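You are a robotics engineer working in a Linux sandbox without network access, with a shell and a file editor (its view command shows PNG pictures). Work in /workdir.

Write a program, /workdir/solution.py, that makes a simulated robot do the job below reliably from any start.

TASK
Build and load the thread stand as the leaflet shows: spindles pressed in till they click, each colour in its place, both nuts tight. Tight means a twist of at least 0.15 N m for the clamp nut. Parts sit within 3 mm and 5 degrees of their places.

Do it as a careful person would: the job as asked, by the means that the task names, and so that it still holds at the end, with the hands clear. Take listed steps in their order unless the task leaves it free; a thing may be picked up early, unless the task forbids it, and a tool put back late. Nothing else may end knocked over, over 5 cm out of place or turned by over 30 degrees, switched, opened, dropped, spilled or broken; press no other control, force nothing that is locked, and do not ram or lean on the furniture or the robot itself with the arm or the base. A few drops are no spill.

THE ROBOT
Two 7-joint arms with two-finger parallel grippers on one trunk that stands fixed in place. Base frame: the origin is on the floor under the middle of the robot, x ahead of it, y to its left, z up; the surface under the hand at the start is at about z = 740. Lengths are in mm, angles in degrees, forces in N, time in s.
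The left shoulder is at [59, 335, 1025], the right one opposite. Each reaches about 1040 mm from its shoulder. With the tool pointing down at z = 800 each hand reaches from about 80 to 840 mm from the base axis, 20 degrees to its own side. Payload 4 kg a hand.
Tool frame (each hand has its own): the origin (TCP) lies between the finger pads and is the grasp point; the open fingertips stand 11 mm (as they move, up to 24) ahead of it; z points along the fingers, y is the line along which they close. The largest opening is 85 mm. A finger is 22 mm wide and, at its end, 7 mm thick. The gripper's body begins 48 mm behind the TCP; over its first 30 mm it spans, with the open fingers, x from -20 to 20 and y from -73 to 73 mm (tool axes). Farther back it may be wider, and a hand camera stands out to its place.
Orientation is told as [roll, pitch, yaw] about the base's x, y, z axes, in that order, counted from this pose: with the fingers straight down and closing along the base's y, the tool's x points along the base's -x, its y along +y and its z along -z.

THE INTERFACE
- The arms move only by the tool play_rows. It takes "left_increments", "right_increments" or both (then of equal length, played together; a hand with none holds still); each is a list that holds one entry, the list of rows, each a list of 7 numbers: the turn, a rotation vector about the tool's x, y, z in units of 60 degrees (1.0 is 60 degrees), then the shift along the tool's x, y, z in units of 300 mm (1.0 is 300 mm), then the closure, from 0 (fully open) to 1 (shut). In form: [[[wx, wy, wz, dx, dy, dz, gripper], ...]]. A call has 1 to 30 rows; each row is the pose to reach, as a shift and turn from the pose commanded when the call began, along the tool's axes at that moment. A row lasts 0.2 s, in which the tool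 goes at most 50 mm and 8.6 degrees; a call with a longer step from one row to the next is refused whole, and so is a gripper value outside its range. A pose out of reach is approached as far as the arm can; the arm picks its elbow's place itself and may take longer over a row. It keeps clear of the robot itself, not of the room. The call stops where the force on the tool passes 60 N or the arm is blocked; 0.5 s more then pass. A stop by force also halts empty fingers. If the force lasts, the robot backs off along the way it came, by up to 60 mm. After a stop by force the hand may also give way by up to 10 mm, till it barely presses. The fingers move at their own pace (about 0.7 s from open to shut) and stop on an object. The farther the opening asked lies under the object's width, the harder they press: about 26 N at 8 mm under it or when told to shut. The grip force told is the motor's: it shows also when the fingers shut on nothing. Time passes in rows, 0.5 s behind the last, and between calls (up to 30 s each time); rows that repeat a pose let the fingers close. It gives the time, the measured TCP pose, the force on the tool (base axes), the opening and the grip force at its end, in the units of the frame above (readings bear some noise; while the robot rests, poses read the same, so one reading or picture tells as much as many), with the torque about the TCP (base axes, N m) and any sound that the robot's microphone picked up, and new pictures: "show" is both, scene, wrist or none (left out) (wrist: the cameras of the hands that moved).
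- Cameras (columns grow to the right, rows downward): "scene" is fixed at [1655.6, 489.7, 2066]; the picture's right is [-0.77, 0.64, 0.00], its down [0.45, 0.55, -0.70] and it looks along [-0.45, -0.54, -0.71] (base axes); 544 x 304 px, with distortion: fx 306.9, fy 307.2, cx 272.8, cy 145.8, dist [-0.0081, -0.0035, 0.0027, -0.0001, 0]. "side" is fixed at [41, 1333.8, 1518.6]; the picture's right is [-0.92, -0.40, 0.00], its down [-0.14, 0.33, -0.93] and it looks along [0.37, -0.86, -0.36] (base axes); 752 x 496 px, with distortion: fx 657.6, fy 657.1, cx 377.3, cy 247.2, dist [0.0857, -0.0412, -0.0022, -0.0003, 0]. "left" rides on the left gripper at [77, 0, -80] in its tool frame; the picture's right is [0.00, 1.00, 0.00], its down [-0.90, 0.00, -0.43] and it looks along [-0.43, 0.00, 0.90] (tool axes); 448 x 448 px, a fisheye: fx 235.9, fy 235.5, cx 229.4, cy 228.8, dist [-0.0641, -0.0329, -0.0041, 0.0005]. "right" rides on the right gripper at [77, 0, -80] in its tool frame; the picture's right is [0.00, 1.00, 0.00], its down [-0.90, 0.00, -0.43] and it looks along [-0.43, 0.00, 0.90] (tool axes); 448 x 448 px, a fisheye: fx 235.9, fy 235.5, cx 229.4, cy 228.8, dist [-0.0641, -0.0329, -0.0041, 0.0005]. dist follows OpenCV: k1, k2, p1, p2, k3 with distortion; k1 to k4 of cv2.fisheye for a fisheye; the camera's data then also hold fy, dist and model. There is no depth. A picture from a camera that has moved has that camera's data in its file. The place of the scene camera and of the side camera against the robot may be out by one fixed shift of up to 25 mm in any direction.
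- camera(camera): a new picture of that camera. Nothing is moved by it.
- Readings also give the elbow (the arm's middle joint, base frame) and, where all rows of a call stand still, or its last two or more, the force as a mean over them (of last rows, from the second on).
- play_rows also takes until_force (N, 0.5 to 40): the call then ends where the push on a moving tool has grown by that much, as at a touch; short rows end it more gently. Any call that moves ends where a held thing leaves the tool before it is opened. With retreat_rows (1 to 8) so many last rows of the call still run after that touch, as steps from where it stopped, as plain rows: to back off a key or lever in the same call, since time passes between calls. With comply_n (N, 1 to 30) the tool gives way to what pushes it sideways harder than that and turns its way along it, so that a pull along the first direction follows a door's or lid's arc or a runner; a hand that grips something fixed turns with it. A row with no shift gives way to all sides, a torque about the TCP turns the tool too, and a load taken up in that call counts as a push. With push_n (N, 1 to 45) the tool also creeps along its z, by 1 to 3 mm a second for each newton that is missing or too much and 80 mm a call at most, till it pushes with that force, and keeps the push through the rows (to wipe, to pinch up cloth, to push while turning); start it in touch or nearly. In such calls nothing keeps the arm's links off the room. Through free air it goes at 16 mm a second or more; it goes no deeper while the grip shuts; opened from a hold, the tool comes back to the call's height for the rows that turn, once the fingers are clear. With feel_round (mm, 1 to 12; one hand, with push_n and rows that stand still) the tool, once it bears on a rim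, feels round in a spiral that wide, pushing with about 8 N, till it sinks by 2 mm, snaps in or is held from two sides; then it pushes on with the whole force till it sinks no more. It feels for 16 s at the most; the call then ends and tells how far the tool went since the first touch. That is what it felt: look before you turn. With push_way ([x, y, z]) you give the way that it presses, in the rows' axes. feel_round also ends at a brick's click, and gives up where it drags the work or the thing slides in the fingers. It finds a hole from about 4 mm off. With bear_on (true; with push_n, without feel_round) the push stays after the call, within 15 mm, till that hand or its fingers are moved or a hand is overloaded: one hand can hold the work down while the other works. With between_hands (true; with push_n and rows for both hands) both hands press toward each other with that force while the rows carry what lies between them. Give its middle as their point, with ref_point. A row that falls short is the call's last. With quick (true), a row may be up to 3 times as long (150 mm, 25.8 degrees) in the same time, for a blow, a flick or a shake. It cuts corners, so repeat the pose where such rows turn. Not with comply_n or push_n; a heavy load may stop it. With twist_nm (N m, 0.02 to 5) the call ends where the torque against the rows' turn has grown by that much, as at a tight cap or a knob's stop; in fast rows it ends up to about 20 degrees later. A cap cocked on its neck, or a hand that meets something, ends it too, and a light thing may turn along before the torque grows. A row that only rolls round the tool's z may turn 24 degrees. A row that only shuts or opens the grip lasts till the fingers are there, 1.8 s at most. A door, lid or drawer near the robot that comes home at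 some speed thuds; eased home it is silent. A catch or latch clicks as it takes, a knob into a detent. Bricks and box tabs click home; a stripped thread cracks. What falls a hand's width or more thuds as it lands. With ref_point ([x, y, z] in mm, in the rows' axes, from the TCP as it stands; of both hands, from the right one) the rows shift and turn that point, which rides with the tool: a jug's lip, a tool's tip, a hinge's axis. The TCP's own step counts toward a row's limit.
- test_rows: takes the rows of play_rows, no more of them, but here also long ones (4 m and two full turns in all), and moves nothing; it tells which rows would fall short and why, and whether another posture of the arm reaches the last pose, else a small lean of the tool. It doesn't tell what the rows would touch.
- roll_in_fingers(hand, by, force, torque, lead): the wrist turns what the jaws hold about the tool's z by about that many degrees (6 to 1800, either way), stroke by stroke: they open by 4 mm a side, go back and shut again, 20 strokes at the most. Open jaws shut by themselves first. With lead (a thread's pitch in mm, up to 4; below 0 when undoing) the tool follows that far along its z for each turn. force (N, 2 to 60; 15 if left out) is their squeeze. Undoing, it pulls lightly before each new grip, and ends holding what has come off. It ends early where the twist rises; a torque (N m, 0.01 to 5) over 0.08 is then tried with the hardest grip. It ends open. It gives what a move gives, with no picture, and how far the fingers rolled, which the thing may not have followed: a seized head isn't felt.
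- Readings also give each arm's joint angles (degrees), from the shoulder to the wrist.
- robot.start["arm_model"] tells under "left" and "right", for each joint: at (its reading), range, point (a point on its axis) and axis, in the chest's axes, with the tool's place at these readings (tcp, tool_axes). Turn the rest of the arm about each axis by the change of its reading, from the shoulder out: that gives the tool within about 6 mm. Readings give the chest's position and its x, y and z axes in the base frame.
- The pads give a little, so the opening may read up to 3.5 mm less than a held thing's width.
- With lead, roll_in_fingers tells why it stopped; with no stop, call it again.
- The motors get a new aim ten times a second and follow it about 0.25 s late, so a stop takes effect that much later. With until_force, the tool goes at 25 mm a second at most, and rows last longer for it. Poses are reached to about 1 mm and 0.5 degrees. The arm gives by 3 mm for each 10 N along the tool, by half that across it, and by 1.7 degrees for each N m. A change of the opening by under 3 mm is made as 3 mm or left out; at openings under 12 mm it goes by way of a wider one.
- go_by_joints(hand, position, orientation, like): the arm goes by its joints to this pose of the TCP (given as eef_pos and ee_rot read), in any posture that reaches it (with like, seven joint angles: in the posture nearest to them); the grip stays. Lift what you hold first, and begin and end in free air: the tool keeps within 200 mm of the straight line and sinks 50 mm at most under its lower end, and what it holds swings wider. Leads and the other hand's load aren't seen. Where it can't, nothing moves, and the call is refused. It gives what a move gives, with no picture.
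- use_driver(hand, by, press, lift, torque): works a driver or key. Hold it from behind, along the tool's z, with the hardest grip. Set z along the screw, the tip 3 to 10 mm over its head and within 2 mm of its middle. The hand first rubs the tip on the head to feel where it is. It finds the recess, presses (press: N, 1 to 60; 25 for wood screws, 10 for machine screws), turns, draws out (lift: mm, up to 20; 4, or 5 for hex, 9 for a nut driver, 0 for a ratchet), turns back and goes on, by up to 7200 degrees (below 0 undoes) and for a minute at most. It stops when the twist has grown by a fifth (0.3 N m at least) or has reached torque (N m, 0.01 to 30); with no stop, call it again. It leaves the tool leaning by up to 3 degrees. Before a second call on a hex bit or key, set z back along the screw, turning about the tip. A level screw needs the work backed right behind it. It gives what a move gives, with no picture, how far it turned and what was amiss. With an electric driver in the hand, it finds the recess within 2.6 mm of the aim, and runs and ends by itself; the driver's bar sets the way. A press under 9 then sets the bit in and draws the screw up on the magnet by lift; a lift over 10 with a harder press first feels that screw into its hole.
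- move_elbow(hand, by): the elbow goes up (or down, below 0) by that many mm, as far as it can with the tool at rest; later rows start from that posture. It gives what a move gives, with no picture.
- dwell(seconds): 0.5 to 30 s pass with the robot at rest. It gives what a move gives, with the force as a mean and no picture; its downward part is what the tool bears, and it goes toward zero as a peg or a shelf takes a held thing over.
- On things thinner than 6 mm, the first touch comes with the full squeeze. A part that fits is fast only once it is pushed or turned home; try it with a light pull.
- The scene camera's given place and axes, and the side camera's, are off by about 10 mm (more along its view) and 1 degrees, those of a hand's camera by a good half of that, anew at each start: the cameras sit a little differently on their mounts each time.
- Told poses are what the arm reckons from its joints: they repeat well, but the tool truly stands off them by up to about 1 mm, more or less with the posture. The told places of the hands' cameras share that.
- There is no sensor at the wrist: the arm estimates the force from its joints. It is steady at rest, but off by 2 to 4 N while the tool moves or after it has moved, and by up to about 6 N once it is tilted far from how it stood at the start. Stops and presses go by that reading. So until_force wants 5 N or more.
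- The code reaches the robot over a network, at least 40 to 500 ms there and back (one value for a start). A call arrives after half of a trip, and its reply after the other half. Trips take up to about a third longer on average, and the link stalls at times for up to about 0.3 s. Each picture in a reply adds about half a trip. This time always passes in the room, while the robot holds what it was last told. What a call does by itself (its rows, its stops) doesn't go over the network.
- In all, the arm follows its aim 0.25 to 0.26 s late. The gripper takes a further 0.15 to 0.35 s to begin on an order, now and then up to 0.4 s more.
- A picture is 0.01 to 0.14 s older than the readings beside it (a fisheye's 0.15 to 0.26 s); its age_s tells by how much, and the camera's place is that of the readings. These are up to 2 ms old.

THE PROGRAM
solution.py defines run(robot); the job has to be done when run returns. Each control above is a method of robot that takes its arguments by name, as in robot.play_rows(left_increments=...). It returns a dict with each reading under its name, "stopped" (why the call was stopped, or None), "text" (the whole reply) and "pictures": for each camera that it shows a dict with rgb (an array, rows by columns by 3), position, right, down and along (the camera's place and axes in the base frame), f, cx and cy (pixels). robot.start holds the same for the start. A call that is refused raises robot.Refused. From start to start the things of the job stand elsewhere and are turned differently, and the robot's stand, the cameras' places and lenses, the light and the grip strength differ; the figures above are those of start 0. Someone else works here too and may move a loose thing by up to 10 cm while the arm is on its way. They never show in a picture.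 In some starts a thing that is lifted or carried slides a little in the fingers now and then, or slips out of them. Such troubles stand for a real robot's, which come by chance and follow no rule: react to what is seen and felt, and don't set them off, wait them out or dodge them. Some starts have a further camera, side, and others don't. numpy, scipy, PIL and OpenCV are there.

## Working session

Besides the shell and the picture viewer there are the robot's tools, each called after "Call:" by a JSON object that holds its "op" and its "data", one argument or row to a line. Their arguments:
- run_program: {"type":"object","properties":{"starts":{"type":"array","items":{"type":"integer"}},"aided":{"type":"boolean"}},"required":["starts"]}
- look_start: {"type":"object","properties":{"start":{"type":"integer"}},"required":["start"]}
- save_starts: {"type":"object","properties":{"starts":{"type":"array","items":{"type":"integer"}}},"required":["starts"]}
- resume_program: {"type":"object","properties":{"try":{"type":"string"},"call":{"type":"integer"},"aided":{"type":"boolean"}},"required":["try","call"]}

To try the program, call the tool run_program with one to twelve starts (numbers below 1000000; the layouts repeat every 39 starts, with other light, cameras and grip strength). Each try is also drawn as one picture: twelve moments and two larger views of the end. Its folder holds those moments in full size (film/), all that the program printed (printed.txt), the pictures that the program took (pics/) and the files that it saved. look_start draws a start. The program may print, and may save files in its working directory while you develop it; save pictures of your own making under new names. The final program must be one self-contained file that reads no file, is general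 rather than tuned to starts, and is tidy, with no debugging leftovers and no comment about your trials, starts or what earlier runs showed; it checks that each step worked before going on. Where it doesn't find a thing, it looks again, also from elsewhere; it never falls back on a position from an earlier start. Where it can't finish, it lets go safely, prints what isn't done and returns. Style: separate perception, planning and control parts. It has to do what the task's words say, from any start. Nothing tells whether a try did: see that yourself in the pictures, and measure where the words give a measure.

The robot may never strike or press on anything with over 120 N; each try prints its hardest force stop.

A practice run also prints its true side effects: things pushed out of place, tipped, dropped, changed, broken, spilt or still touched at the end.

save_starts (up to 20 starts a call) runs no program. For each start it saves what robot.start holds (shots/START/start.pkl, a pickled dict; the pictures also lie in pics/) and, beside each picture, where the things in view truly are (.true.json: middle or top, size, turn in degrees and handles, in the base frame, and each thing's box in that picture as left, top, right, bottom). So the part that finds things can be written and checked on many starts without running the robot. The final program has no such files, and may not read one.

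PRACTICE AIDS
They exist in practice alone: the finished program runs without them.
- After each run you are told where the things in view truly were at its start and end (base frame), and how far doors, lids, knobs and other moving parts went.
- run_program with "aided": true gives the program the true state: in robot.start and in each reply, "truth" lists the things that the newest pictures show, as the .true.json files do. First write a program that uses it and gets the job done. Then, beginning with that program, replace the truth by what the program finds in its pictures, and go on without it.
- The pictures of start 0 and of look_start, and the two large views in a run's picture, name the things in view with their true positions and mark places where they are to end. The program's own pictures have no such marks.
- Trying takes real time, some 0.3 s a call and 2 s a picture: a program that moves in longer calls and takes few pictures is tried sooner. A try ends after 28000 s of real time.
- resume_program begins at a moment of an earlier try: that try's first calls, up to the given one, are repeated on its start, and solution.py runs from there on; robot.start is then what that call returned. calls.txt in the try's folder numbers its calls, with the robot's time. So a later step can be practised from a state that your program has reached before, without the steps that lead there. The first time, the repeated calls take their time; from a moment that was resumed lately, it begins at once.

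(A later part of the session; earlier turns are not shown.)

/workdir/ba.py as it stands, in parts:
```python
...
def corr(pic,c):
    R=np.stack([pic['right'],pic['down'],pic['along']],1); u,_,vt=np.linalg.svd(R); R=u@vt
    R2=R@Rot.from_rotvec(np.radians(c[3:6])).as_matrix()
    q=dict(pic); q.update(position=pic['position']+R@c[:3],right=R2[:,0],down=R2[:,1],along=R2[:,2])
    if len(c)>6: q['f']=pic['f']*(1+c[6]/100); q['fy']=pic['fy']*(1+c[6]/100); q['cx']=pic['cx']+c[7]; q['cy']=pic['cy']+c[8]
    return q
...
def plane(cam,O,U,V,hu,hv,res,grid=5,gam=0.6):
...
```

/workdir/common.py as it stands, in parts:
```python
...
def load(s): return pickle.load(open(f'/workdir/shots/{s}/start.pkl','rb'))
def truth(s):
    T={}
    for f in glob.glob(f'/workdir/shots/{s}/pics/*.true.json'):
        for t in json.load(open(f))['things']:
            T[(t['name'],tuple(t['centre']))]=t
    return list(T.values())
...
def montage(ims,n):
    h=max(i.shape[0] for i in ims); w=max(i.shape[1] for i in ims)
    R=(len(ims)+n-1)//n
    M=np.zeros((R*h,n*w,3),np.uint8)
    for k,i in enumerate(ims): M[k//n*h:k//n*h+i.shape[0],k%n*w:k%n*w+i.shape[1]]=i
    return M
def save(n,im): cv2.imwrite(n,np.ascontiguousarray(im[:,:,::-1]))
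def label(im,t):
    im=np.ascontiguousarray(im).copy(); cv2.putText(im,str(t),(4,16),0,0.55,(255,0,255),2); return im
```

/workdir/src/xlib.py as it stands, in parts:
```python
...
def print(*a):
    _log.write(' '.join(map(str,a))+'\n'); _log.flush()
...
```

View /workdir/v/a.png

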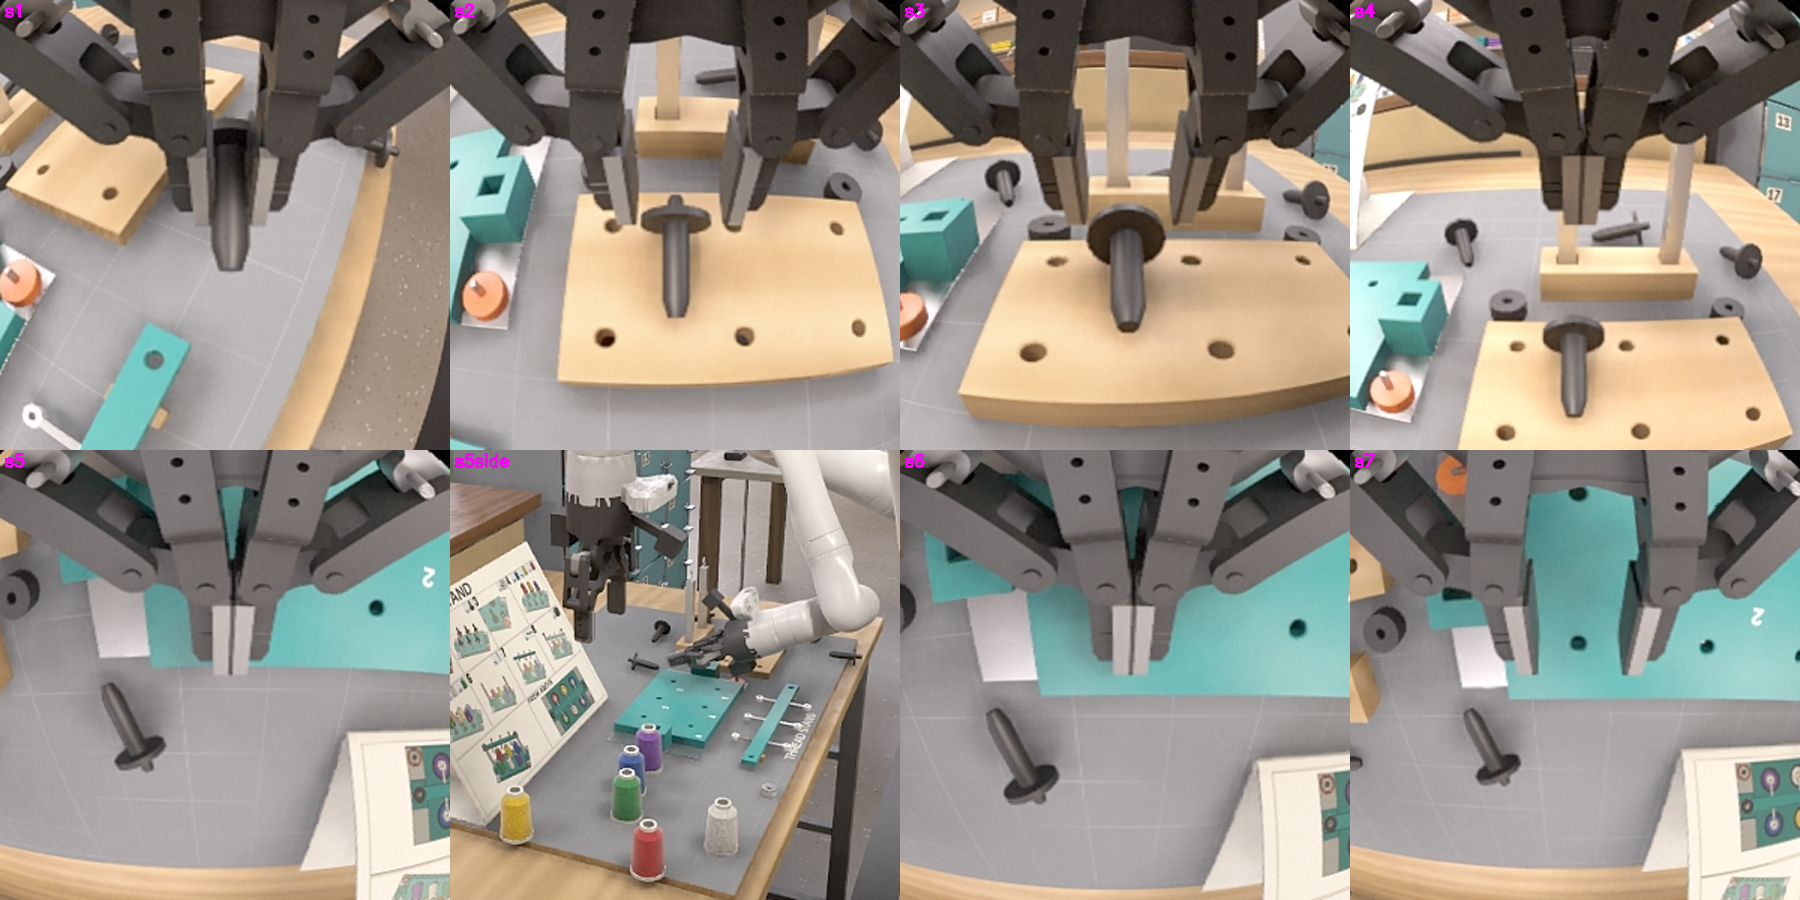

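```bash
cd /workdir; ls; ls src runs; cat src/a_geometry.py; cat src/kin.py
```

```text
ba.py
cal0.pkl
common.py
lg.sh
pics
runs
shots
show.py
solution.py
src
start0
v
runs:
003_start0
004_start0
005_start0
006_start0
007_start0

src:
a_geometry.py
e1.py
e2.py
e3.py
e4.py
kin.py
xj.py
xlib.py
"""Builds and loads the thread stand in the order of its leaflet.

Lengths are in mm, angles in degrees, forces in N. A pose is a 4 x 4 matrix, in the robot's base
frame unless its name says otherwise. The file has five parts: geometry, the kit, perception,
planning and control.
"""
import re
from dataclasses import dataclass, field

import cv2
import numpy as np
from scipy import ndimage
from scipy.optimize import least_squares
from scipy.spatial.transform import Rotation

# ======================================================================================
# Geometry
# ======================================================================================

X, Y, UP = np.eye(3)
TOOL_DOWN = np.diag([-1.0, 1.0, -1.0])
HANDS = ("left", "right")


def norm(v):
    return np.linalg.norm(v, axis=-1)


def unit(v):
    v = np.asarray(v, float)
    return v / (norm(v)[..., None] + 1e-12)


def dot(a, b):
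    return np.sum(a * b, axis=-1)


def angle_between(a, b):
    return np.degrees(np.arccos(np.clip(dot(unit(a), unit(b)), -1, 1)))


def angle_about(axis, a, b):
    """The signed turn about an axis that takes direction a to direction b."""
    across = dot(a, b) - dot(a, axis) * dot(b, axis)
    return np.degrees(np.arctan2(dot(axis, np.cross(a, b)), across))


def direction(azimuth, tilt=90.0):
    """The unit vector that leans by tilt from the vertical toward the azimuth."""
    a, t = np.radians(azimuth), np.radians(tilt)
    return np.array([np.cos(a) * np.sin(t), np.sin(a) * np.sin(t), np.cos(t)])


def pose_of(position=(0, 0, 0), rotation=np.eye(3)):
    pose = np.eye(4)
    pose[:3, :3], pose[:3, 3] = rotation, position
    return pose


def turn(axis, degrees=1.0):
    vector = np.asarray(axis, float) * degrees
    return pose_of(rotation=Rotation.from_rotvec(vector, degrees=True).as_matrix())


def turn_vector(rotation):
    return Rotation.from_matrix(rotation[:3, :3]).as_rotvec(degrees=True)


def inverse(pose):
    return np.linalg.inv(pose)


def shifted(pose, by):
    moved = np.array(pose, float)
    moved[..., :3, 3] += by
    return moved


def nudged(pose, change):
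    """The pose after a shift (change[:3]) and a turn (change[3:6]) in its own axes."""
    return pose @ shifted(turn(change[3:6]), change[:3])


def apply(pose, points):
    return np.asarray(points, float) @ pose[:3, :3].T + pose[:3, 3]


def axis_pose(origin, axis):
    """A pose with z along the axis and y level."""
    axis = unit(axis)
    y = unit(np.cross(UP, axis)) if abs(axis[2]) < 0.9999 else unit(np.cross(axis, X))
    return pose_of(origin, np.stack([np.cross(y, axis), y, axis], axis=1))


def blend(start, end, share):
    step = turn(turn_vector(inverse(start) @ end), share)
    return shifted(start @ step, share * (end[:3, 3] - start[:3, 3]))


def grid(*axes):
    return np.stack(np.meshgrid(*axes, indexing="ij"), axis=-1).reshape(-1, len(axes)).astype(float)


@dataclass
class Solid:
    """A box, or a cylinder about its own z, given by its middle and its half sizes."""
    pose: np.ndarray
    half: tuple
    is_round: bool = False

    def moved(self, pose):
        return Solid(pose @ self.pose, self.half, self.is_round)

    def distance(self, points):
        local = np.abs((points - self.pose[:3, 3]) @ self.pose[:3, :3])
        x, y, z = (local[..., i] - self.half[i] for i in range(3))
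        if self.is_round:
            x = y = np.hypot(local[..., 0], local[..., 1]) - self.half[0]
            level = np.maximum(x, 0) ** 2
        else:
            level = np.maximum(x, 0) ** 2 + np.maximum(y, 0) ** 2
        inside = np.minimum(np.maximum(np.maximum(x, y), z), 0)
        return np.sqrt(level + np.maximum(z, 0) ** 2) + inside

    def blocks(self, eye, points, grow=0.0):
        """Whether the solid's box, grown a little, lies between the eye and each point."""
        back = inverse(self.pose)
        start = apply(back, eye)
        way = apply(back, points) - start + 1e-9
        half = np.add(self.half, grow)
        one, other = (-half - start) / way, (half - start) / way
        enter, leave = np.minimum(one, other).max(-1), np.maximum(one, other).min(-1)
        return (enter < leave) & (enter < 1) & (leave > 0)


def box(x, y, z):
    """A box between the given bounds on each axis."""
    bounds = np.array([x, y, z], float)
    return Solid(pose_of(bounds.mean(1)), tuple(np.ptp(bounds, axis=1) / 2))


def cylinder(radius, z, x=0.0, y=0.0):
    return Solid(pose_of((x, y, np.mean(z))), (radius, radius, np.ptp(z) / 2), True)
class ArmModel:
    """The kinematics of one arm, from the robot's own description of it."""
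    SWIVELS = (0, 15, 30, 45, -15, -30, 60, -45)
    LOWEST_ELBOW = 1080.0

    def __init__(self, start, hand):
        told = start["arm_model"][hand]
        chest = pose_of(start["chest position"], np.transpose(start["chest axes"]))
        self.side = 1 if hand == "left" else -1
        self.at, self.limits = np.array(told["at"]), np.array(told["range"])
        self.points = apply(chest, told["point"])
        self.axes = unit(np.array(told["axis"]) @ chest[:3, :3].T)
        self.tool = chest @ pose_of(told["tcp"], np.transpose(told["tool_axes"]))
        self.shoulder, elbow, wrist = self.points[[1, 3, 5]]
        self.upper, self.fore = norm(elbow - self.shoulder), norm(wrist - elbow)
        self.hand = norm(self.tool[:3, 3] - wrist)
        chain = self._chain(elbow, wrist, self.tool)
        self.signs = np.r_[1, np.sign(dot(chain[1:8], self.axes)), 1][:, None]
        self.offsets = self.at - self._twists(chain * self.signs)

    def _chain(self, elbow, wrist, tool):
        """The seven joint axes up to their signs, between a fixed and a tool-borne direction."""
        upper, fore, ahead = unit(elbow - self.shoulder), unit(wrist - elbow), tool[..., :3, 2]
        links = [X, self.axes[0], unit(np.cross(self.axes[0], upper)), upper,
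                 unit(np.cross(upper, fore)), fore, unit(np.cross(fore, ahead)), ahead,
                 tool[..., :3, 0]]
        return np.stack(np.broadcast_arrays(*links), axis=-2)

    @staticmethod
    def _twists(chain):
        return angle_about(chain[..., 1:8, :], chain[..., :7, :], chain[..., 2:, :])

    def forward(self, joints):
        """The tool's pose, and a point on each joint's axis and that axis."""
        motion, points, axes = np.eye(4), [], []
        for point, axis, change in zip(self.points, self.axes, joints - self.at):
            points.append(apply(motion, point))
            axes.append(motion[:3, :3] @ axis)
            motion = motion @ shifted(turn(axis, change), point) @ pose_of(-point)
        return motion @ self.tool, np.array(points), np.array(axes)

    def settle(self, joints, tool):
        """The joints nearest to the given ones that put the tool exactly at a pose."""
        for _ in range(4):
            now, points, axes = self.forward(joints)
            jacobian = np.vstack([np.cross(axes, now[:3, 3] - points).T / 1000, axes.T])
            miss = np.r_[(tool - now)[:3, 3] / 1000, np.radians(turn_vector(tool @ inverse(now)))]
            joints = joints + np.degrees(np.linalg.pinv(jacobian) @ miss)
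        return joints

    def spare(self, joints):
        """How many degrees the tightest joint has left, before a limit or a stretched posture."""
        left = np.minimum(joints - self.limits[:, 0], self.limits[:, 1] - joints).min(-1)
        return np.minimum.reduce([left, joints[..., 3] - 24, np.abs(joints[..., 5]) - 8])

    def postures(self, tools, swivel):
        """Joints and elbow heights for tool poses, with the elbow swung outward by swivel."""
        wrist = tools[..., :3, 3] - self.hand * tools[..., :3, 2]
        span, line = norm(wrist - self.shoulder)[..., None], unit(wrist - self.shoulder)
        along = (self.upper ** 2 - self.fore ** 2 + span ** 2) / (2 * span)
        outward = unit(np.cross(UP, line))
        angle = np.radians(swivel)
        bend = np.cos(angle) * np.cross(line, outward) + np.sin(angle) * self.side * outward
        elbow = self.shoulder + along * line + np.sqrt(np.maximum(self.upper ** 2 - along ** 2, 1)) * bend
        joints = self._twists(self._chain(elbow, wrist, tools) * self.signs) + self.offsets
        return (joints + 180) % 360 - 180, elbow[..., 2]

    def solve(self, tools, rise=0.0):
        """For each pose the best joints and their cost, which is infinite out of reach.

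        With rise, the arm must also be able to lift the tool straight up by that much.
        """
        best, cost = np.zeros((len(tools), 7)), np.full(len(tools), np.inf)
        for swivel in self.SWIVELS:
            joints, height = self.postures(tools, swivel)
            spare = self.spare(joints)
            if rise:
                above, _ = self.postures(shifted(tools, rise * UP), swivel)
                spare = np.minimum(spare, self.spare(above))
                spare[np.abs(above - joints).max(-1) > 60] = 0
            value = abs(swivel - 15) / 60 + np.maximum(18 - spare, 0) / 6
            value[(spare < 5) | (height < self.LOWEST_ELBOW)] = np.inf
            better = value < cost
            best[better], cost[better] = joints[better], value[better]
        return best, cost
```

```bash
cd /workdir; cat src/xlib.py src/xj.py src/e4.py common.py ba.py show.py lg.sh
```

```text
import numpy as np, pickle, cv2
from scipy.spatial.transform import Rotation as Rot
R0=np.diag([-1.,1,-1])
def rpy(r,p,y): return Rot.from_euler('xyz',[r,p,y],degrees=True).as_matrix()@R0
def torpy(R): return Rot.from_matrix(R@R0).as_euler('xyz',degrees=True)
def zrot(az,tilt,roll):
    return Rot.from_rotvec(np.radians(tilt)*np.array([np.sin(np.radians(az)),-np.cos(np.radians(az)),0])).as_matrix()@rpy(0,0,roll)
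_log=open('log.txt','w')
def print(*a):
    _log.write(' '.join(map(str,a))+'\n'); _log.flush()
class X_:
    def __init__(s,robot):
        s.r=robot; s.last=robot.start; s.g={'left':0,'right':0}; s.n=0
        s.cmd={h:s.pose(h) for h in s.g}
    def pose(s,h): return np.array(s.last[h+'_eef_pos']),rpy(*s.last[h+'_ee_rot'])
    def sync(s,h): s.cmd[h]=s.pose(h)
    def rep(s,h,tag=''):
        o=s.last
        print(tag,'t',o['time'],h,o[h+'_eef_pos'],o[h+'_ee_rot'],'F',o[h+'_wrist_force'],'T',o[h+'_torque'],'gap',o[h+'_finger_gap'],o[h+'_grasp_force'],'stop',o['stopped'])
        extra=[l for l in o['text'].split('\n') if not l.startswith(('left_','right_','time','chest')) and 'joints allow' not in l]
        if extra: print('    >>',extra)
    def move(s,h,p=None,R=None,g=None,step=45,ang=8,nmin=1,hold=0,**kw):
        p0,Ra=s.cmd[h]
        p=p0 if p is None else np.array(p,float); R=Ra if R is None else R
        if g is not None: s.g[h]=g
        rv=Rot.from_matrix(Ra.T@R).as_rotvec()
        n=int(max(nmin,np.ceil(np.linalg.norm(p-p0)/step),np.ceil(np.degrees(np.linalg.norm(rv))/ang)))
        P=[(p0+(p-p0)*i/n,Ra@Rot.from_rotvec(rv*i/n).as_matrix()) for i in range(1,n+1)]
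        P+= [P[-1]]*hold
        while P:
            pc,Rc=s.cmd[h]; Q,P=P[:30],P[30:]
            rows=[list(map(float,np.r_[np.degrees(Rot.from_matrix(Rc.T@r).as_rotvec())/60,Rc.T@(q-pc)/300,s.g[h]])) for q,r in Q]
            s.last=s.r.play_rows(**{h+'_increments':[rows]},**kw)
            s.cmd[h]=Q[-1]
            if s.last['stopped'] or 'push_n' in kw or 'out of reach' in s.last['text']: s.sync(h); break
        s.rep(h,'move')
        return s.last
    def grip(s,h,gap):
        return s.move(h,g=float(np.clip(1-gap/85,0,1)))
    def joints(s,h,p,R,**kw):
        s.last=s.r.go_by_joints(hand=h,position=list(map(float,p)),orientation=list(map(float,torpy(R))),**kw); s.sync(h); s.rep(h,'joints')
    def shot(s,cam,name=None):
        o=s.r.camera(camera=cam); s.truth=o.get('truth')
        pic=o['pictures'][cam]; s.n+=1
        pickle.dump({'pic':pic,'truth':s.truth,'o':{k:v for k,v in s.last.items() if k!='pictures'}},open((name or 'shot%03d'%s.n)+'.pkl','wb'))
        return pic
def tipz(gap): return 11+np.sqrt(57.15**2-(gap/2-4.9)**2)-43.9
def sph(az,tilt): return np.array([np.cos(np.radians(az))*np.sin(np.radians(tilt)),np.sin(np.radians(az))*np.sin(np.radians(tilt)),np.cos(np.radians(tilt))])
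def gpose(o,a,y,beta,s,d,w,e=0):
    b=np.radians(beta); y=unit(y-a*(a@y)); at=np.array([np.sin(b),0,-np.cos(b)]); yt=np.array([0,1.,0])
    R=np.stack([a,y,np.cross(a,y)],1)@np.stack([at,yt,np.cross(at,yt)],1).T
    return o+s*a-R@np.array([e,0,tipz(w)-d]),R
def tr(x,name,near):
    T=[t for t in x.last['truth'] if name in t['name']]
    t=min(T,key=lambda t:np.linalg.norm(np.array(t['centre'][:2])-near[:2])); print('   TRUTH',t['name'],t['centre'],t['yaw'],t['tilt']); return t
def J(x,h,p,R,rise=0):
    A=ArmModel(x.r.start,h); T=pose_of(p,R); q,c=A.solve(T[None],rise); q=A.settle(q[0],T); q0=np.array(x.last[h+'_joint angles']); t0=x.last['time']
    x.joints(h,p,R,like=[float(v) for v in q]); print('   J cost',c,'dq',np.abs(q-q0).max().round(),'dt',round(x.last['time']-t0,1),'err',(np.array(x.last[h+'_joint angles'])-q).round(1))
def run(robot):
    x=X_(robot); h='right'; Z=np.array([0,0,1.])
    J(x,'left',[330,480,1100],rpy(0,0,90))
    a=sph(116,106); o=np.array([345,-250,764.])-a*18.5
    y=np.cross(Z,a); p,R=gpose(o,a,-y,106,20,9,12.5)
    x.grip(h,30); J(x,h,p+[0,0,80],R); x.move(h,p,step=20); x.grip(h,0); x.move(h,p+[0,0,60])
    a=sph(-90,106); o=np.array([457,-275,764+16.3+2.5]); y=np.cross(Z,a)
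    p,R=gpose(o,a,-y,106,20,9,12.5)
    J(x,h,p+[0,0,60],R); x.move(h,p,step=15); x.grip(h,30); x.move(h,p+[0,0,50]); t=tr(x,'spindle',o)
    o=np.array(t['centre'])-a*18.5; o[2]=764+16.3
    p,R=gpose(o,a,-y,64,23,9,12.5,e=-2)
    J(x,h,p+[0,0,50],R); x.move(h,p,step=15); x.shot(h,'s3'); x.grip(h,0); x.move(h,p+[0,0,70]); x.shot(h,'s4')
    J(x,h,[420,-200,950],rpy(0,0,-90))
    o=np.array([545,7,768.]); p,R=gpose(o,Z,sph(-30,90),64,23,9,12.5,e=-2); print(p,torpy(R))
    J(x,h,p+[0,0,70],R); x.shot(h,'s5a'); x.move(h,p+[0,0,16]); x.shot(h,'s5'); tr(x,'spindle',o)
    for dz in (12,10,8,6,4,2,0,-2,-4,-6,-8,-10):
        x.move(h,p+[0,0,dz],hold=2); tr(x,'spindle',o)
    x.shot(h,'s6'); x.grip(h,30); x.move(h,p+[0,0,50]); x.shot(h,'s7'); tr(x,'spindle',o)
import pickle,cv2,json,glob,numpy as np
def load(s): return pickle.load(open(f'/workdir/shots/{s}/start.pkl','rb'))
def truth(s):
    T={}
    for f in glob.glob(f'/workdir/shots/{s}/pics/*.true.json'):
        for t in json.load(open(f))['things']:
            T[(t['name'],tuple(t['centre']))]=t
    return list(T.values())
def project(cam,P):
    P=np.asarray(P,float); d=P-np.asarray(cam['position'])
    x=d@np.asarray(cam['right']); y=d@np.asarray(cam['down']); z=d@np.asarray(cam['along'])
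    k=np.asarray(cam['dist'])
    if cam['model']=='fisheye':
        r=np.hypot(x,y)+1e-9; th=np.arctan2(r,z); t2=th*th
        td=th*(1+t2*(k[0]+t2*(k[1]+t2*(k[2]+t2*k[3]))))
        u=td*x/r; v=td*y/r
        u=np.where(th>1.2,1e3,u)
    else:
        a=x/z;b=y/z;r2=a*a+b*b; g=1+r2*(k[0]+r2*(k[1]+r2*k[4]))
        u=a*g+2*k[2]*a*b+k[3]*(r2+2*a*a); v=b*g+k[2]*(r2+2*b*b)+2*k[3]*a*b
    return np.stack([u*cam['f']+cam['cx'],v*cam['fy']+cam['cy']],-1)
def ortho(cam,x0,x1,y0,y1,z,res=1.0):
    xs=np.arange(x1,x0,-res); ys=np.arange(y1,y0,-res)
    X,Y=np.meshgrid(xs,ys,indexing='ij')
    uv=project(cam,np.stack([X,Y,np.full_like(X,z)],-1)).astype(np.float32)
    return cv2.remap(np.ascontiguousarray(cam['rgb']),uv[...,0],uv[...,1],cv2.INTER_CUBIC)
def montage(ims,n):
    h=max(i.shape[0] for i in ims); w=max(i.shape[1] for i in ims)
    R=(len(ims)+n-1)//n
    M=np.zeros((R*h,n*w,3),np.uint8)
    for k,i in enumerate(ims): M[k//n*h:k//n*h+i.shape[0],k%n*w:k%n*w+i.shape[1]]=i
    return M
def save(n,im): cv2.imwrite(n,np.ascontiguousarray(im[:,:,::-1]))
def label(im,t):
    im=np.ascontiguousarray(im).copy(); cv2.putText(im,str(t),(4,16),0,0.55,(255,0,255),2); return im
from common import *
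from scipy.spatial.transform import Rotation as Rot
from scipy.optimize import least_squares
from scipy import ndimage as ndi
def corr(pic,c):
    R=np.stack([pic['right'],pic['down'],pic['along']],1); u,_,vt=np.linalg.svd(R); R=u@vt
    R2=R@Rot.from_rotvec(np.radians(c[3:6])).as_matrix()
    q=dict(pic); q.update(position=pic['position']+R@c[:3],right=R2[:,0],down=R2[:,1],along=R2[:,2])
    if len(c)>6: q['f']=pic['f']*(1+c[6]/100); q['fy']=pic['fy']*(1+c[6]/100); q['cx']=pic['cx']+c[7]; q['cy']=pic['cy']+c[8]
    return q
def patch(cam,P,half,res):
    a=np.arange(-half,half+1e-6,res); X,Y=np.meshgrid(a,a,indexing='ij')
    Q=np.stack([X+P[0],Y+P[1],np.full_like(X,P[2])],-1)
    uv=project(cam,Q).astype(np.float32)
    return cv2.remap(cam['rgb'].astype(np.float32),uv[...,0],uv[...,1],cv2.INTER_LINEAR),Q,uv
def spot(cam,P,size,half,ch=1):
    im,Q,uv=patch(cam,P,half,0.25)
    if (np.hypot(uv[...,0]-cam['cx'],uv[...,1]-cam['cy'])>215).any(): return None
    g=im[...,ch]; bg=np.percentile(g,70); m=g<bg*0.55
    L,n=ndi.label(m); best=None
    for k in range(1,n+1):
        b=L==k
        if b[0].any() or b[-1].any() or b[:,0].any() or b[:,-1].any(): continue
        A=b.sum()/16
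        if 0.6*size<A<1.5*size:
            ring=ndi.binary_dilation(b,iterations=12)&~ndi.binary_dilation(b,iterations=8)
            bg=np.median(g[ring]); w=np.clip((0.75*bg-g)/(0.3*bg),0,1)*ndi.binary_dilation(b,iterations=8)
            c=(Q*w[...,None]).sum((0,1))/w.sum()
            if best is None or np.linalg.norm(c-P)<np.linalg.norm(best[0]-P): best=(c,w.sum()/16)
    return best
def plane(cam,O,U,V,hu,hv,res,grid=5,gam=0.6):
    a=np.arange(-hu,hu,res); b=np.arange(hv,-hv,-res); A,B=np.meshgrid(a,b)
    P=np.array(O)+A[...,None]*np.array(U)+B[...,None]*np.array(V)
    uv=project(cam,P).astype(np.float32)
    im=cv2.remap(cam['rgb'],uv[...,0],uv[...,1],cv2.INTER_CUBIC); im=(255*(im/255.)**gam).astype(np.uint8)
    if grid:
      for k in range(-200,201,grid):
        u=int(round((k+hu)/res)); v=int(round((hv-k)/res)); c=(255,0,0) if k==0 else (0,255,255) if k%10 else (255,255,0)
        if 0<=u<im.shape[1]: im[::5,u]=c
        if 0<=v<im.shape[0]: im[v,::5]=c
    return im
def facing(cam,O,a):
    a=np.array(a,float); a/=np.linalg.norm(a); u=np.cross(np.array(O)-cam['position'],a); return u/np.linalg.norm(u),a
import sys
from common import *
D=sorted(glob.glob('/workdir/runs/%s*/'%sys.argv[1]))[-1]; s=float(sys.argv[2]); n=int(sys.argv[3])
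ims=[]
for k in sys.argv[4:]:
    im=pickle.load(open(D+k+'.pkl','rb'))['pic']['rgb']
    im=im[::-1,::-1][40:340,74:374] if im.shape[0]==448 else im[150:450,280:580]
    ims.append(label(cv2.resize((255*(im/255.)**0.7).astype(np.uint8),None,fx=s,fy=s,interpolation=cv2.INTER_CUBIC),k))
save('/workdir/v/a.png',montage(ims,n))
#!/bin/bash
D=$(ls -d /workdir/runs/*/ | tail -1); [ -n "$2" ] && D=$(ls -d /workdir/runs/$2*/)
tail -${1:-40} $D/log.txt | sed 's/move t //; s/stop None//; s/; the commanded pose now.*//; s/, /,/g' | grep -v '>> \["stopped' | cut -c1-260
```

View /workdir/start0/pics/000_side.png

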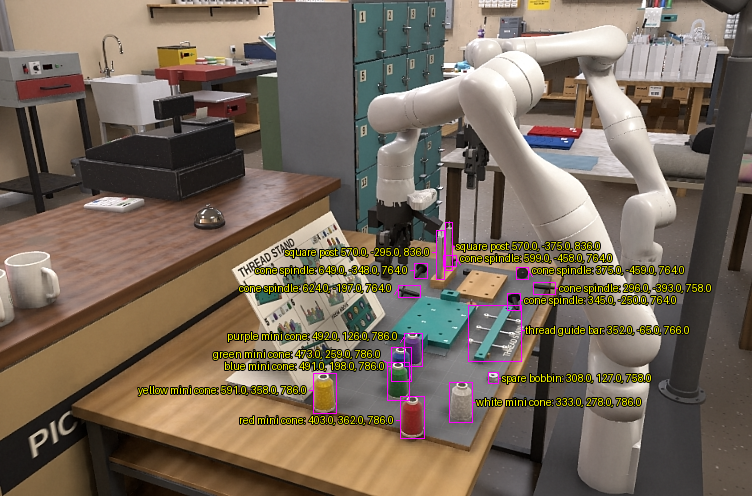

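```bash
cd /workdir; ls runs/004_start0 runs/005_start0 runs/007_start0 v | head -150; cat runs/007_start0/calls.txt; ./lg.sh 40
```

```text
runs/004_start0:
cal_left00.pkl
cal_left01.pkl
cal_left02.pkl
cal_left03.pkl
cal_left04.pkl
cal_left05.pkl
cal_left06.pkl
cal_left07.pkl
cal_left08.pkl
cal_left09.pkl
cal_left10.pkl
cal_left11.pkl
cal_right00.pkl
cal_right01.pkl
cal_right02.pkl
cal_right03.pkl
cal_right04.pkl
cal_right05.pkl
cal_right06.pkl
cal_right07.pkl
cal_right08.pkl
cal_right09.pkl
cal_right10.pkl
cal_right11.pkl
cal_right12.pkl
cal_right13.pkl
cal_right14.pkl
cal_right15.pkl
cal_right16.pkl
calls.txt
film
film.png
g0.pkl
grip0.pkl
grip1.pkl
grip2.pkl
grip3.pkl
grip4.pkl
grip5.pkl
grip6.pkl
gside0.pkl
gside1.pkl
gside2.pkl
gside3.pkl
gside4.pkl
gside5.pkl
gside6.pkl
pics
printed.txt
solution.py

runs/005_start0:
bob0.pkl
calls.txt
cone0.pkl
film
film.png
log.txt
pics
pin0.pkl
pin1.pkl
post0.pkl
post1.pkl
post2.pkl
post3.pkl
post4.pkl
post5.pkl
post6.pkl
printed.txt
solution.py
sp0.pkl
sp1.pkl

runs/007_start0:
calls.txt
film
film.png
log.txt
pics
printed.txt
s3.pkl
s4.pkl
solution.py

v:
a.png
left.png
m0.png
m1.png
right.png
scene.png
side.png
1 4.9 s go_by_joints
2 6.5 s play_rows
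3 10.6 s go_by_joints
4 12.1 s play_rows
5 13.3 s play_rows
6 14.2 s play_rows
7 24.2 s go_by_joints
8 25.9 s play_rows
9 27.1 s play_rows
10 28.0 s play_rows
11 32.3 s go_by_joints
12 33.7 s play_rows
13 33.7 s camera
14 36.1 s play_rows
15 37.0 s play_rows
16 37.1 s camera
17 43.6 s go_by_joints
joints t 4.9 left [329.9,480.2,1100.0] [-0.1,0.3,90.1] F [1.7,0.4,-1.0] T [0.03,-0.01,-0.14] gap 85.3 0.1 
   J cost [0.] dq 95.0 dt 4.9 err [-0.   0.4 -0.  -0.1  0.   0.1 -0.2]
6.5 right [472.5,-269.5,1077.1] [0.1,-0.1,0.3] F [-0.1,0.3,0.0] T [0.02,-0.01,-0.06] gap 29.9 0.0 
joints t 10.6 right [344.1,-248.9,859.2] [0.2,-0.2,-63.7] F [0.8,0.3,-0.3] T [0.13,0.09,0.05] gap 29.9 0.0 
   J cost [0.14098171] dq 67.0 dt 4.1 err [-0.  -0.2 -0.2  0.2  0.3 -0.2 -0. ]
12.1 right [343.7,-248.2,778.0] [0.0,0.1,-63.8] F [-0.6,-0.6,-1.9] T [0.17,-0.14,-0.02] gap 29.9 0.2 
13.3 right [343.9,-248.1,778.3] [0.0,0.0,-63.8] F [-0.5,-0.8,-1.1] T [0.2,-0.18,-0.08] gap 12.9 26.2 
14.2 right [343.8,-248.7,838.8] [0.1,0.0,-63.8] F [-0.2,0.2,-1.4] T [0.05,-0.07,-0.16] gap 12.9 26.0 
joints t 24.2 right [457.0,-294.3,852.7] [0.0,-0.1,89.9] F [-0.2,0.2,-1.6] T [-0.01,0.01,-0.14] gap 12.9 25.9 
   J cost [0.] dq 186.0 dt 10.0 err [ 2.9 -0.9  4.3  0.1 -3.3 -0.7  3.2]
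25.9 right [456.5,-293.9,792.5] [0.0,-0.1,90.0] F [-0.4,0.2,-1.8] T [0.03,-0.16,0.07] gap 12.9 25.7 
27.1 right [456.8,-294.0,792.5] [0.0,-0.1,90.0] F [-0.1,0.0,-1.9] T [0.06,-0.11,0.06] gap 30.3 0.1 
28.0 right [456.6,-294.0,842.6] [-0.2,-0.1,90.0] F [-0.5,1.1,-1.7] T [-0.08,-0.25,-0.28] gap 30.3 0.0 
   TRUTH cone spindle [456.0,-293.0,778.0] 0.0 106
joints t 32.3 right [455.4,-309.4,834.1] [0.0,-41.9,90.1] F [-1.3,0.9,-2.0] T [0.16,-0.26,-0.41] gap 30.3 0.0 
   J cost [0.] dq 70.0 dt 4.3 err [ 1.  -0.4  1.4  0.  -0.9  0.5  1. ]
33.7 right [456.6,-308.8,789.7] [-0.2,-42.2,90.4] F [-1.8,0.0,13.2] T [0.46,-0.06,-0.09] gap 30.9 0.9 
36.1 right [457.0,-309.2,790.4] [-0.2,-42.3,90.1] F [-1.6,-1.9,14.9] T [0.83,-0.06,-0.25] gap 12.9 25.6 
37.0 right [455.9,-308.7,854.2] [0.1,-41.8,89.7] F [0.6,1.3,-3.3] T [0.41,-0.02,-0.22] gap 12.9 25.5 
joints t 43.6 right [419.8,-200.0,950.1] [-0.1,-0.2,-90.1] F [0.9,0.0,-2.0] T [0.19,0.0,-0.21] gap 12.9 24.7 
   J cost [0.] dq 99.0 dt 6.6 err [ 0.6 -0.1  0.4 -0.1 -0.   0.2 -0.2]
[538.59223313  -4.09857779 799.47575733] [   0.   64. -120.]
```

```bash
cd /workdir; python3 -c "
from common import *
D='runs/004_start0/'
ims=[label(pickle.load(open(D+k+'.pkl','rb'))['pic']['rgb'][::-1,::-1],k) for k in ['cal_right00','cal_right03','cal_right06','cal_right09','cal_right12','cal_right15','cal_left00','cal_left04','cal_left08']]
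save('v/a.png',montage(ims,3))
"
```

```text
(no output)
```

View /workdir/v/a.png

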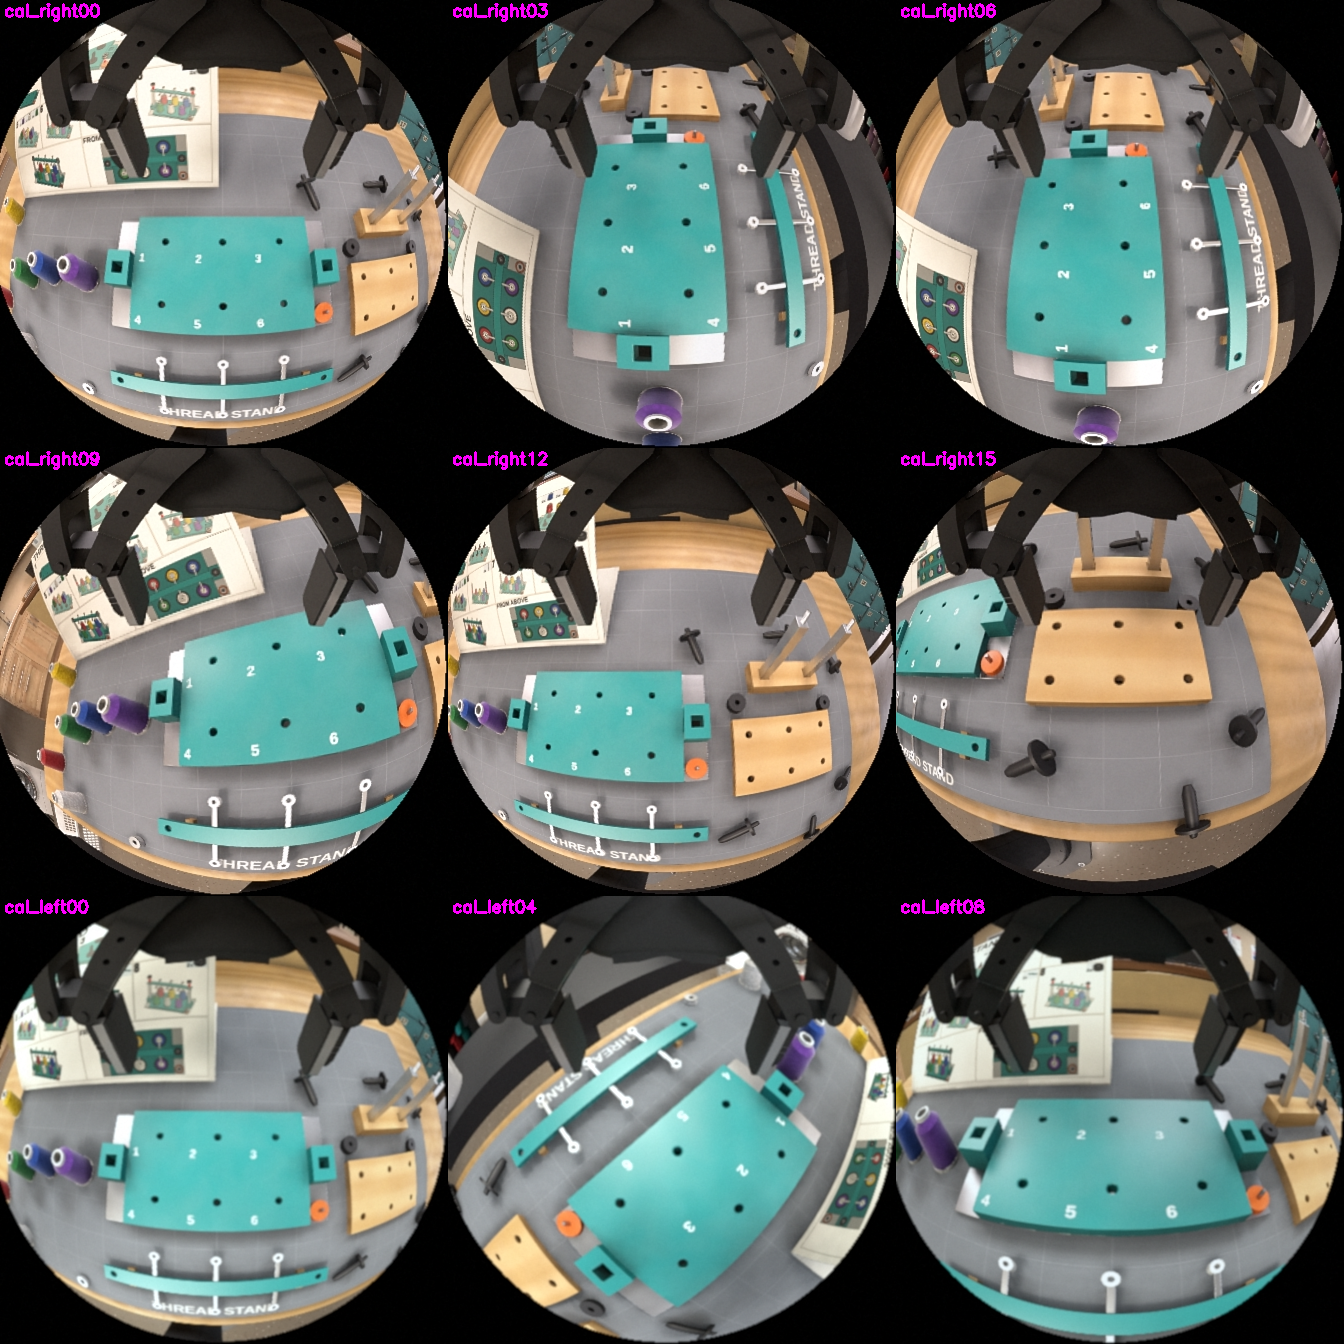

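```bash
cd /workdir; python3 -c "
from ba import *
c=pickle.load(open('cal0.pkl','rb')); print(c)
D='runs/004_start0/'
ims=[]
for k in ['cal_right12','cal_right13','cal_right14','cal_right15','cal_right16']:
    p=corr(pickle.load(open(D+k+'.pkl','rb'))['pic'],c['right'])
    print(k,p['position'])
    for O in ([535,-230,766],[535,-425,766]):
        ims.append(label(plane(p,O,[0,-1,0],[1,0,0],35,35,0.25),k))
save('v/a.png',montage(ims,4))
for t in truth(0): print(t['name'],t['centre'],t['size'],t['yaw'],t['tilt'])
"
```

```text
{'right': array([ 4.26624708, -0.20561107, -2.16430853, -0.91586398,  0.14679821,
        0.33650318]), 'left': array([-2.88893887,  2.29690946, -0.18895733, -0.45650909,  0.7123387 ,
       -0.74975058])}
cal_right12 [ 442.88279016 -156.33738701 1062.07332436]
cal_right13 [ 402.78172103 -326.4369817  1062.17176349]
cal_right14 [ 522.48329741 -325.7358179  1061.6700529 ]
cal_right15 [ 342.58069771 -325.33826965  961.67408331]
cal_right16 [302.88319806 -60.53792554 981.8747923 ]
red mini cone [403.0, 362.0, 786.0] [44.0, 42.0, 68.0] -179.0 0
yellow mini cone [591.0, 358.0, 786.0] [44.0, 42.0, 68.0] 175.0 0
blue mini cone [491.0, 198.0, 786.0] [44.0, 42.0, 68.0] 175.0 0
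green mini cone [473.0, 259.0, 786.0] [44.0, 42.0, 68.0] 80.0 0
white mini cone [333.0, 278.0, 786.0] [44.0, 42.0, 68.0] -94.0 0
purple mini cone [492.0, 126.0, 786.0] [44.0, 42.0, 68.0] -38.0 0
square post [570.0, -295.0, 836.0] [14.0, 14.0, 169.0] -90.0 0
square post [570.0, -375.0, 836.0] [14.0, 14.0, 169.0] -90.0 0
thread guide bar [352.0, -65.0, 766.0] [284.0, 92.0, 8.0] -90.0 0
spare bobbin [308.0, 127.0, 758.0] [21.0, 20.0, 12.0] 171.0 0
cone spindle [649.0, -348.0, 764.0] [34.0, 33.0, 59.0] 177.0 106
cone spindle [345.0, -250.0, 764.0] [34.0, 33.0, 59.0] -154.0 106
cone spindle [599.0, -458.0, 764.0] [34.0, 33.0, 59.0] 101.0 106
cone spindle [624.0, -197.0, 764.0] [34.0, 33.0, 59.0] -68.0 106
cone spindle [375.0, -459.0, 764.0] [34.0, 33.0, 59.0] 28.0 106
cone spindle [296.0, -393.0, 758.0] [34.0, 33.0, 59.0] 98.0 90
```

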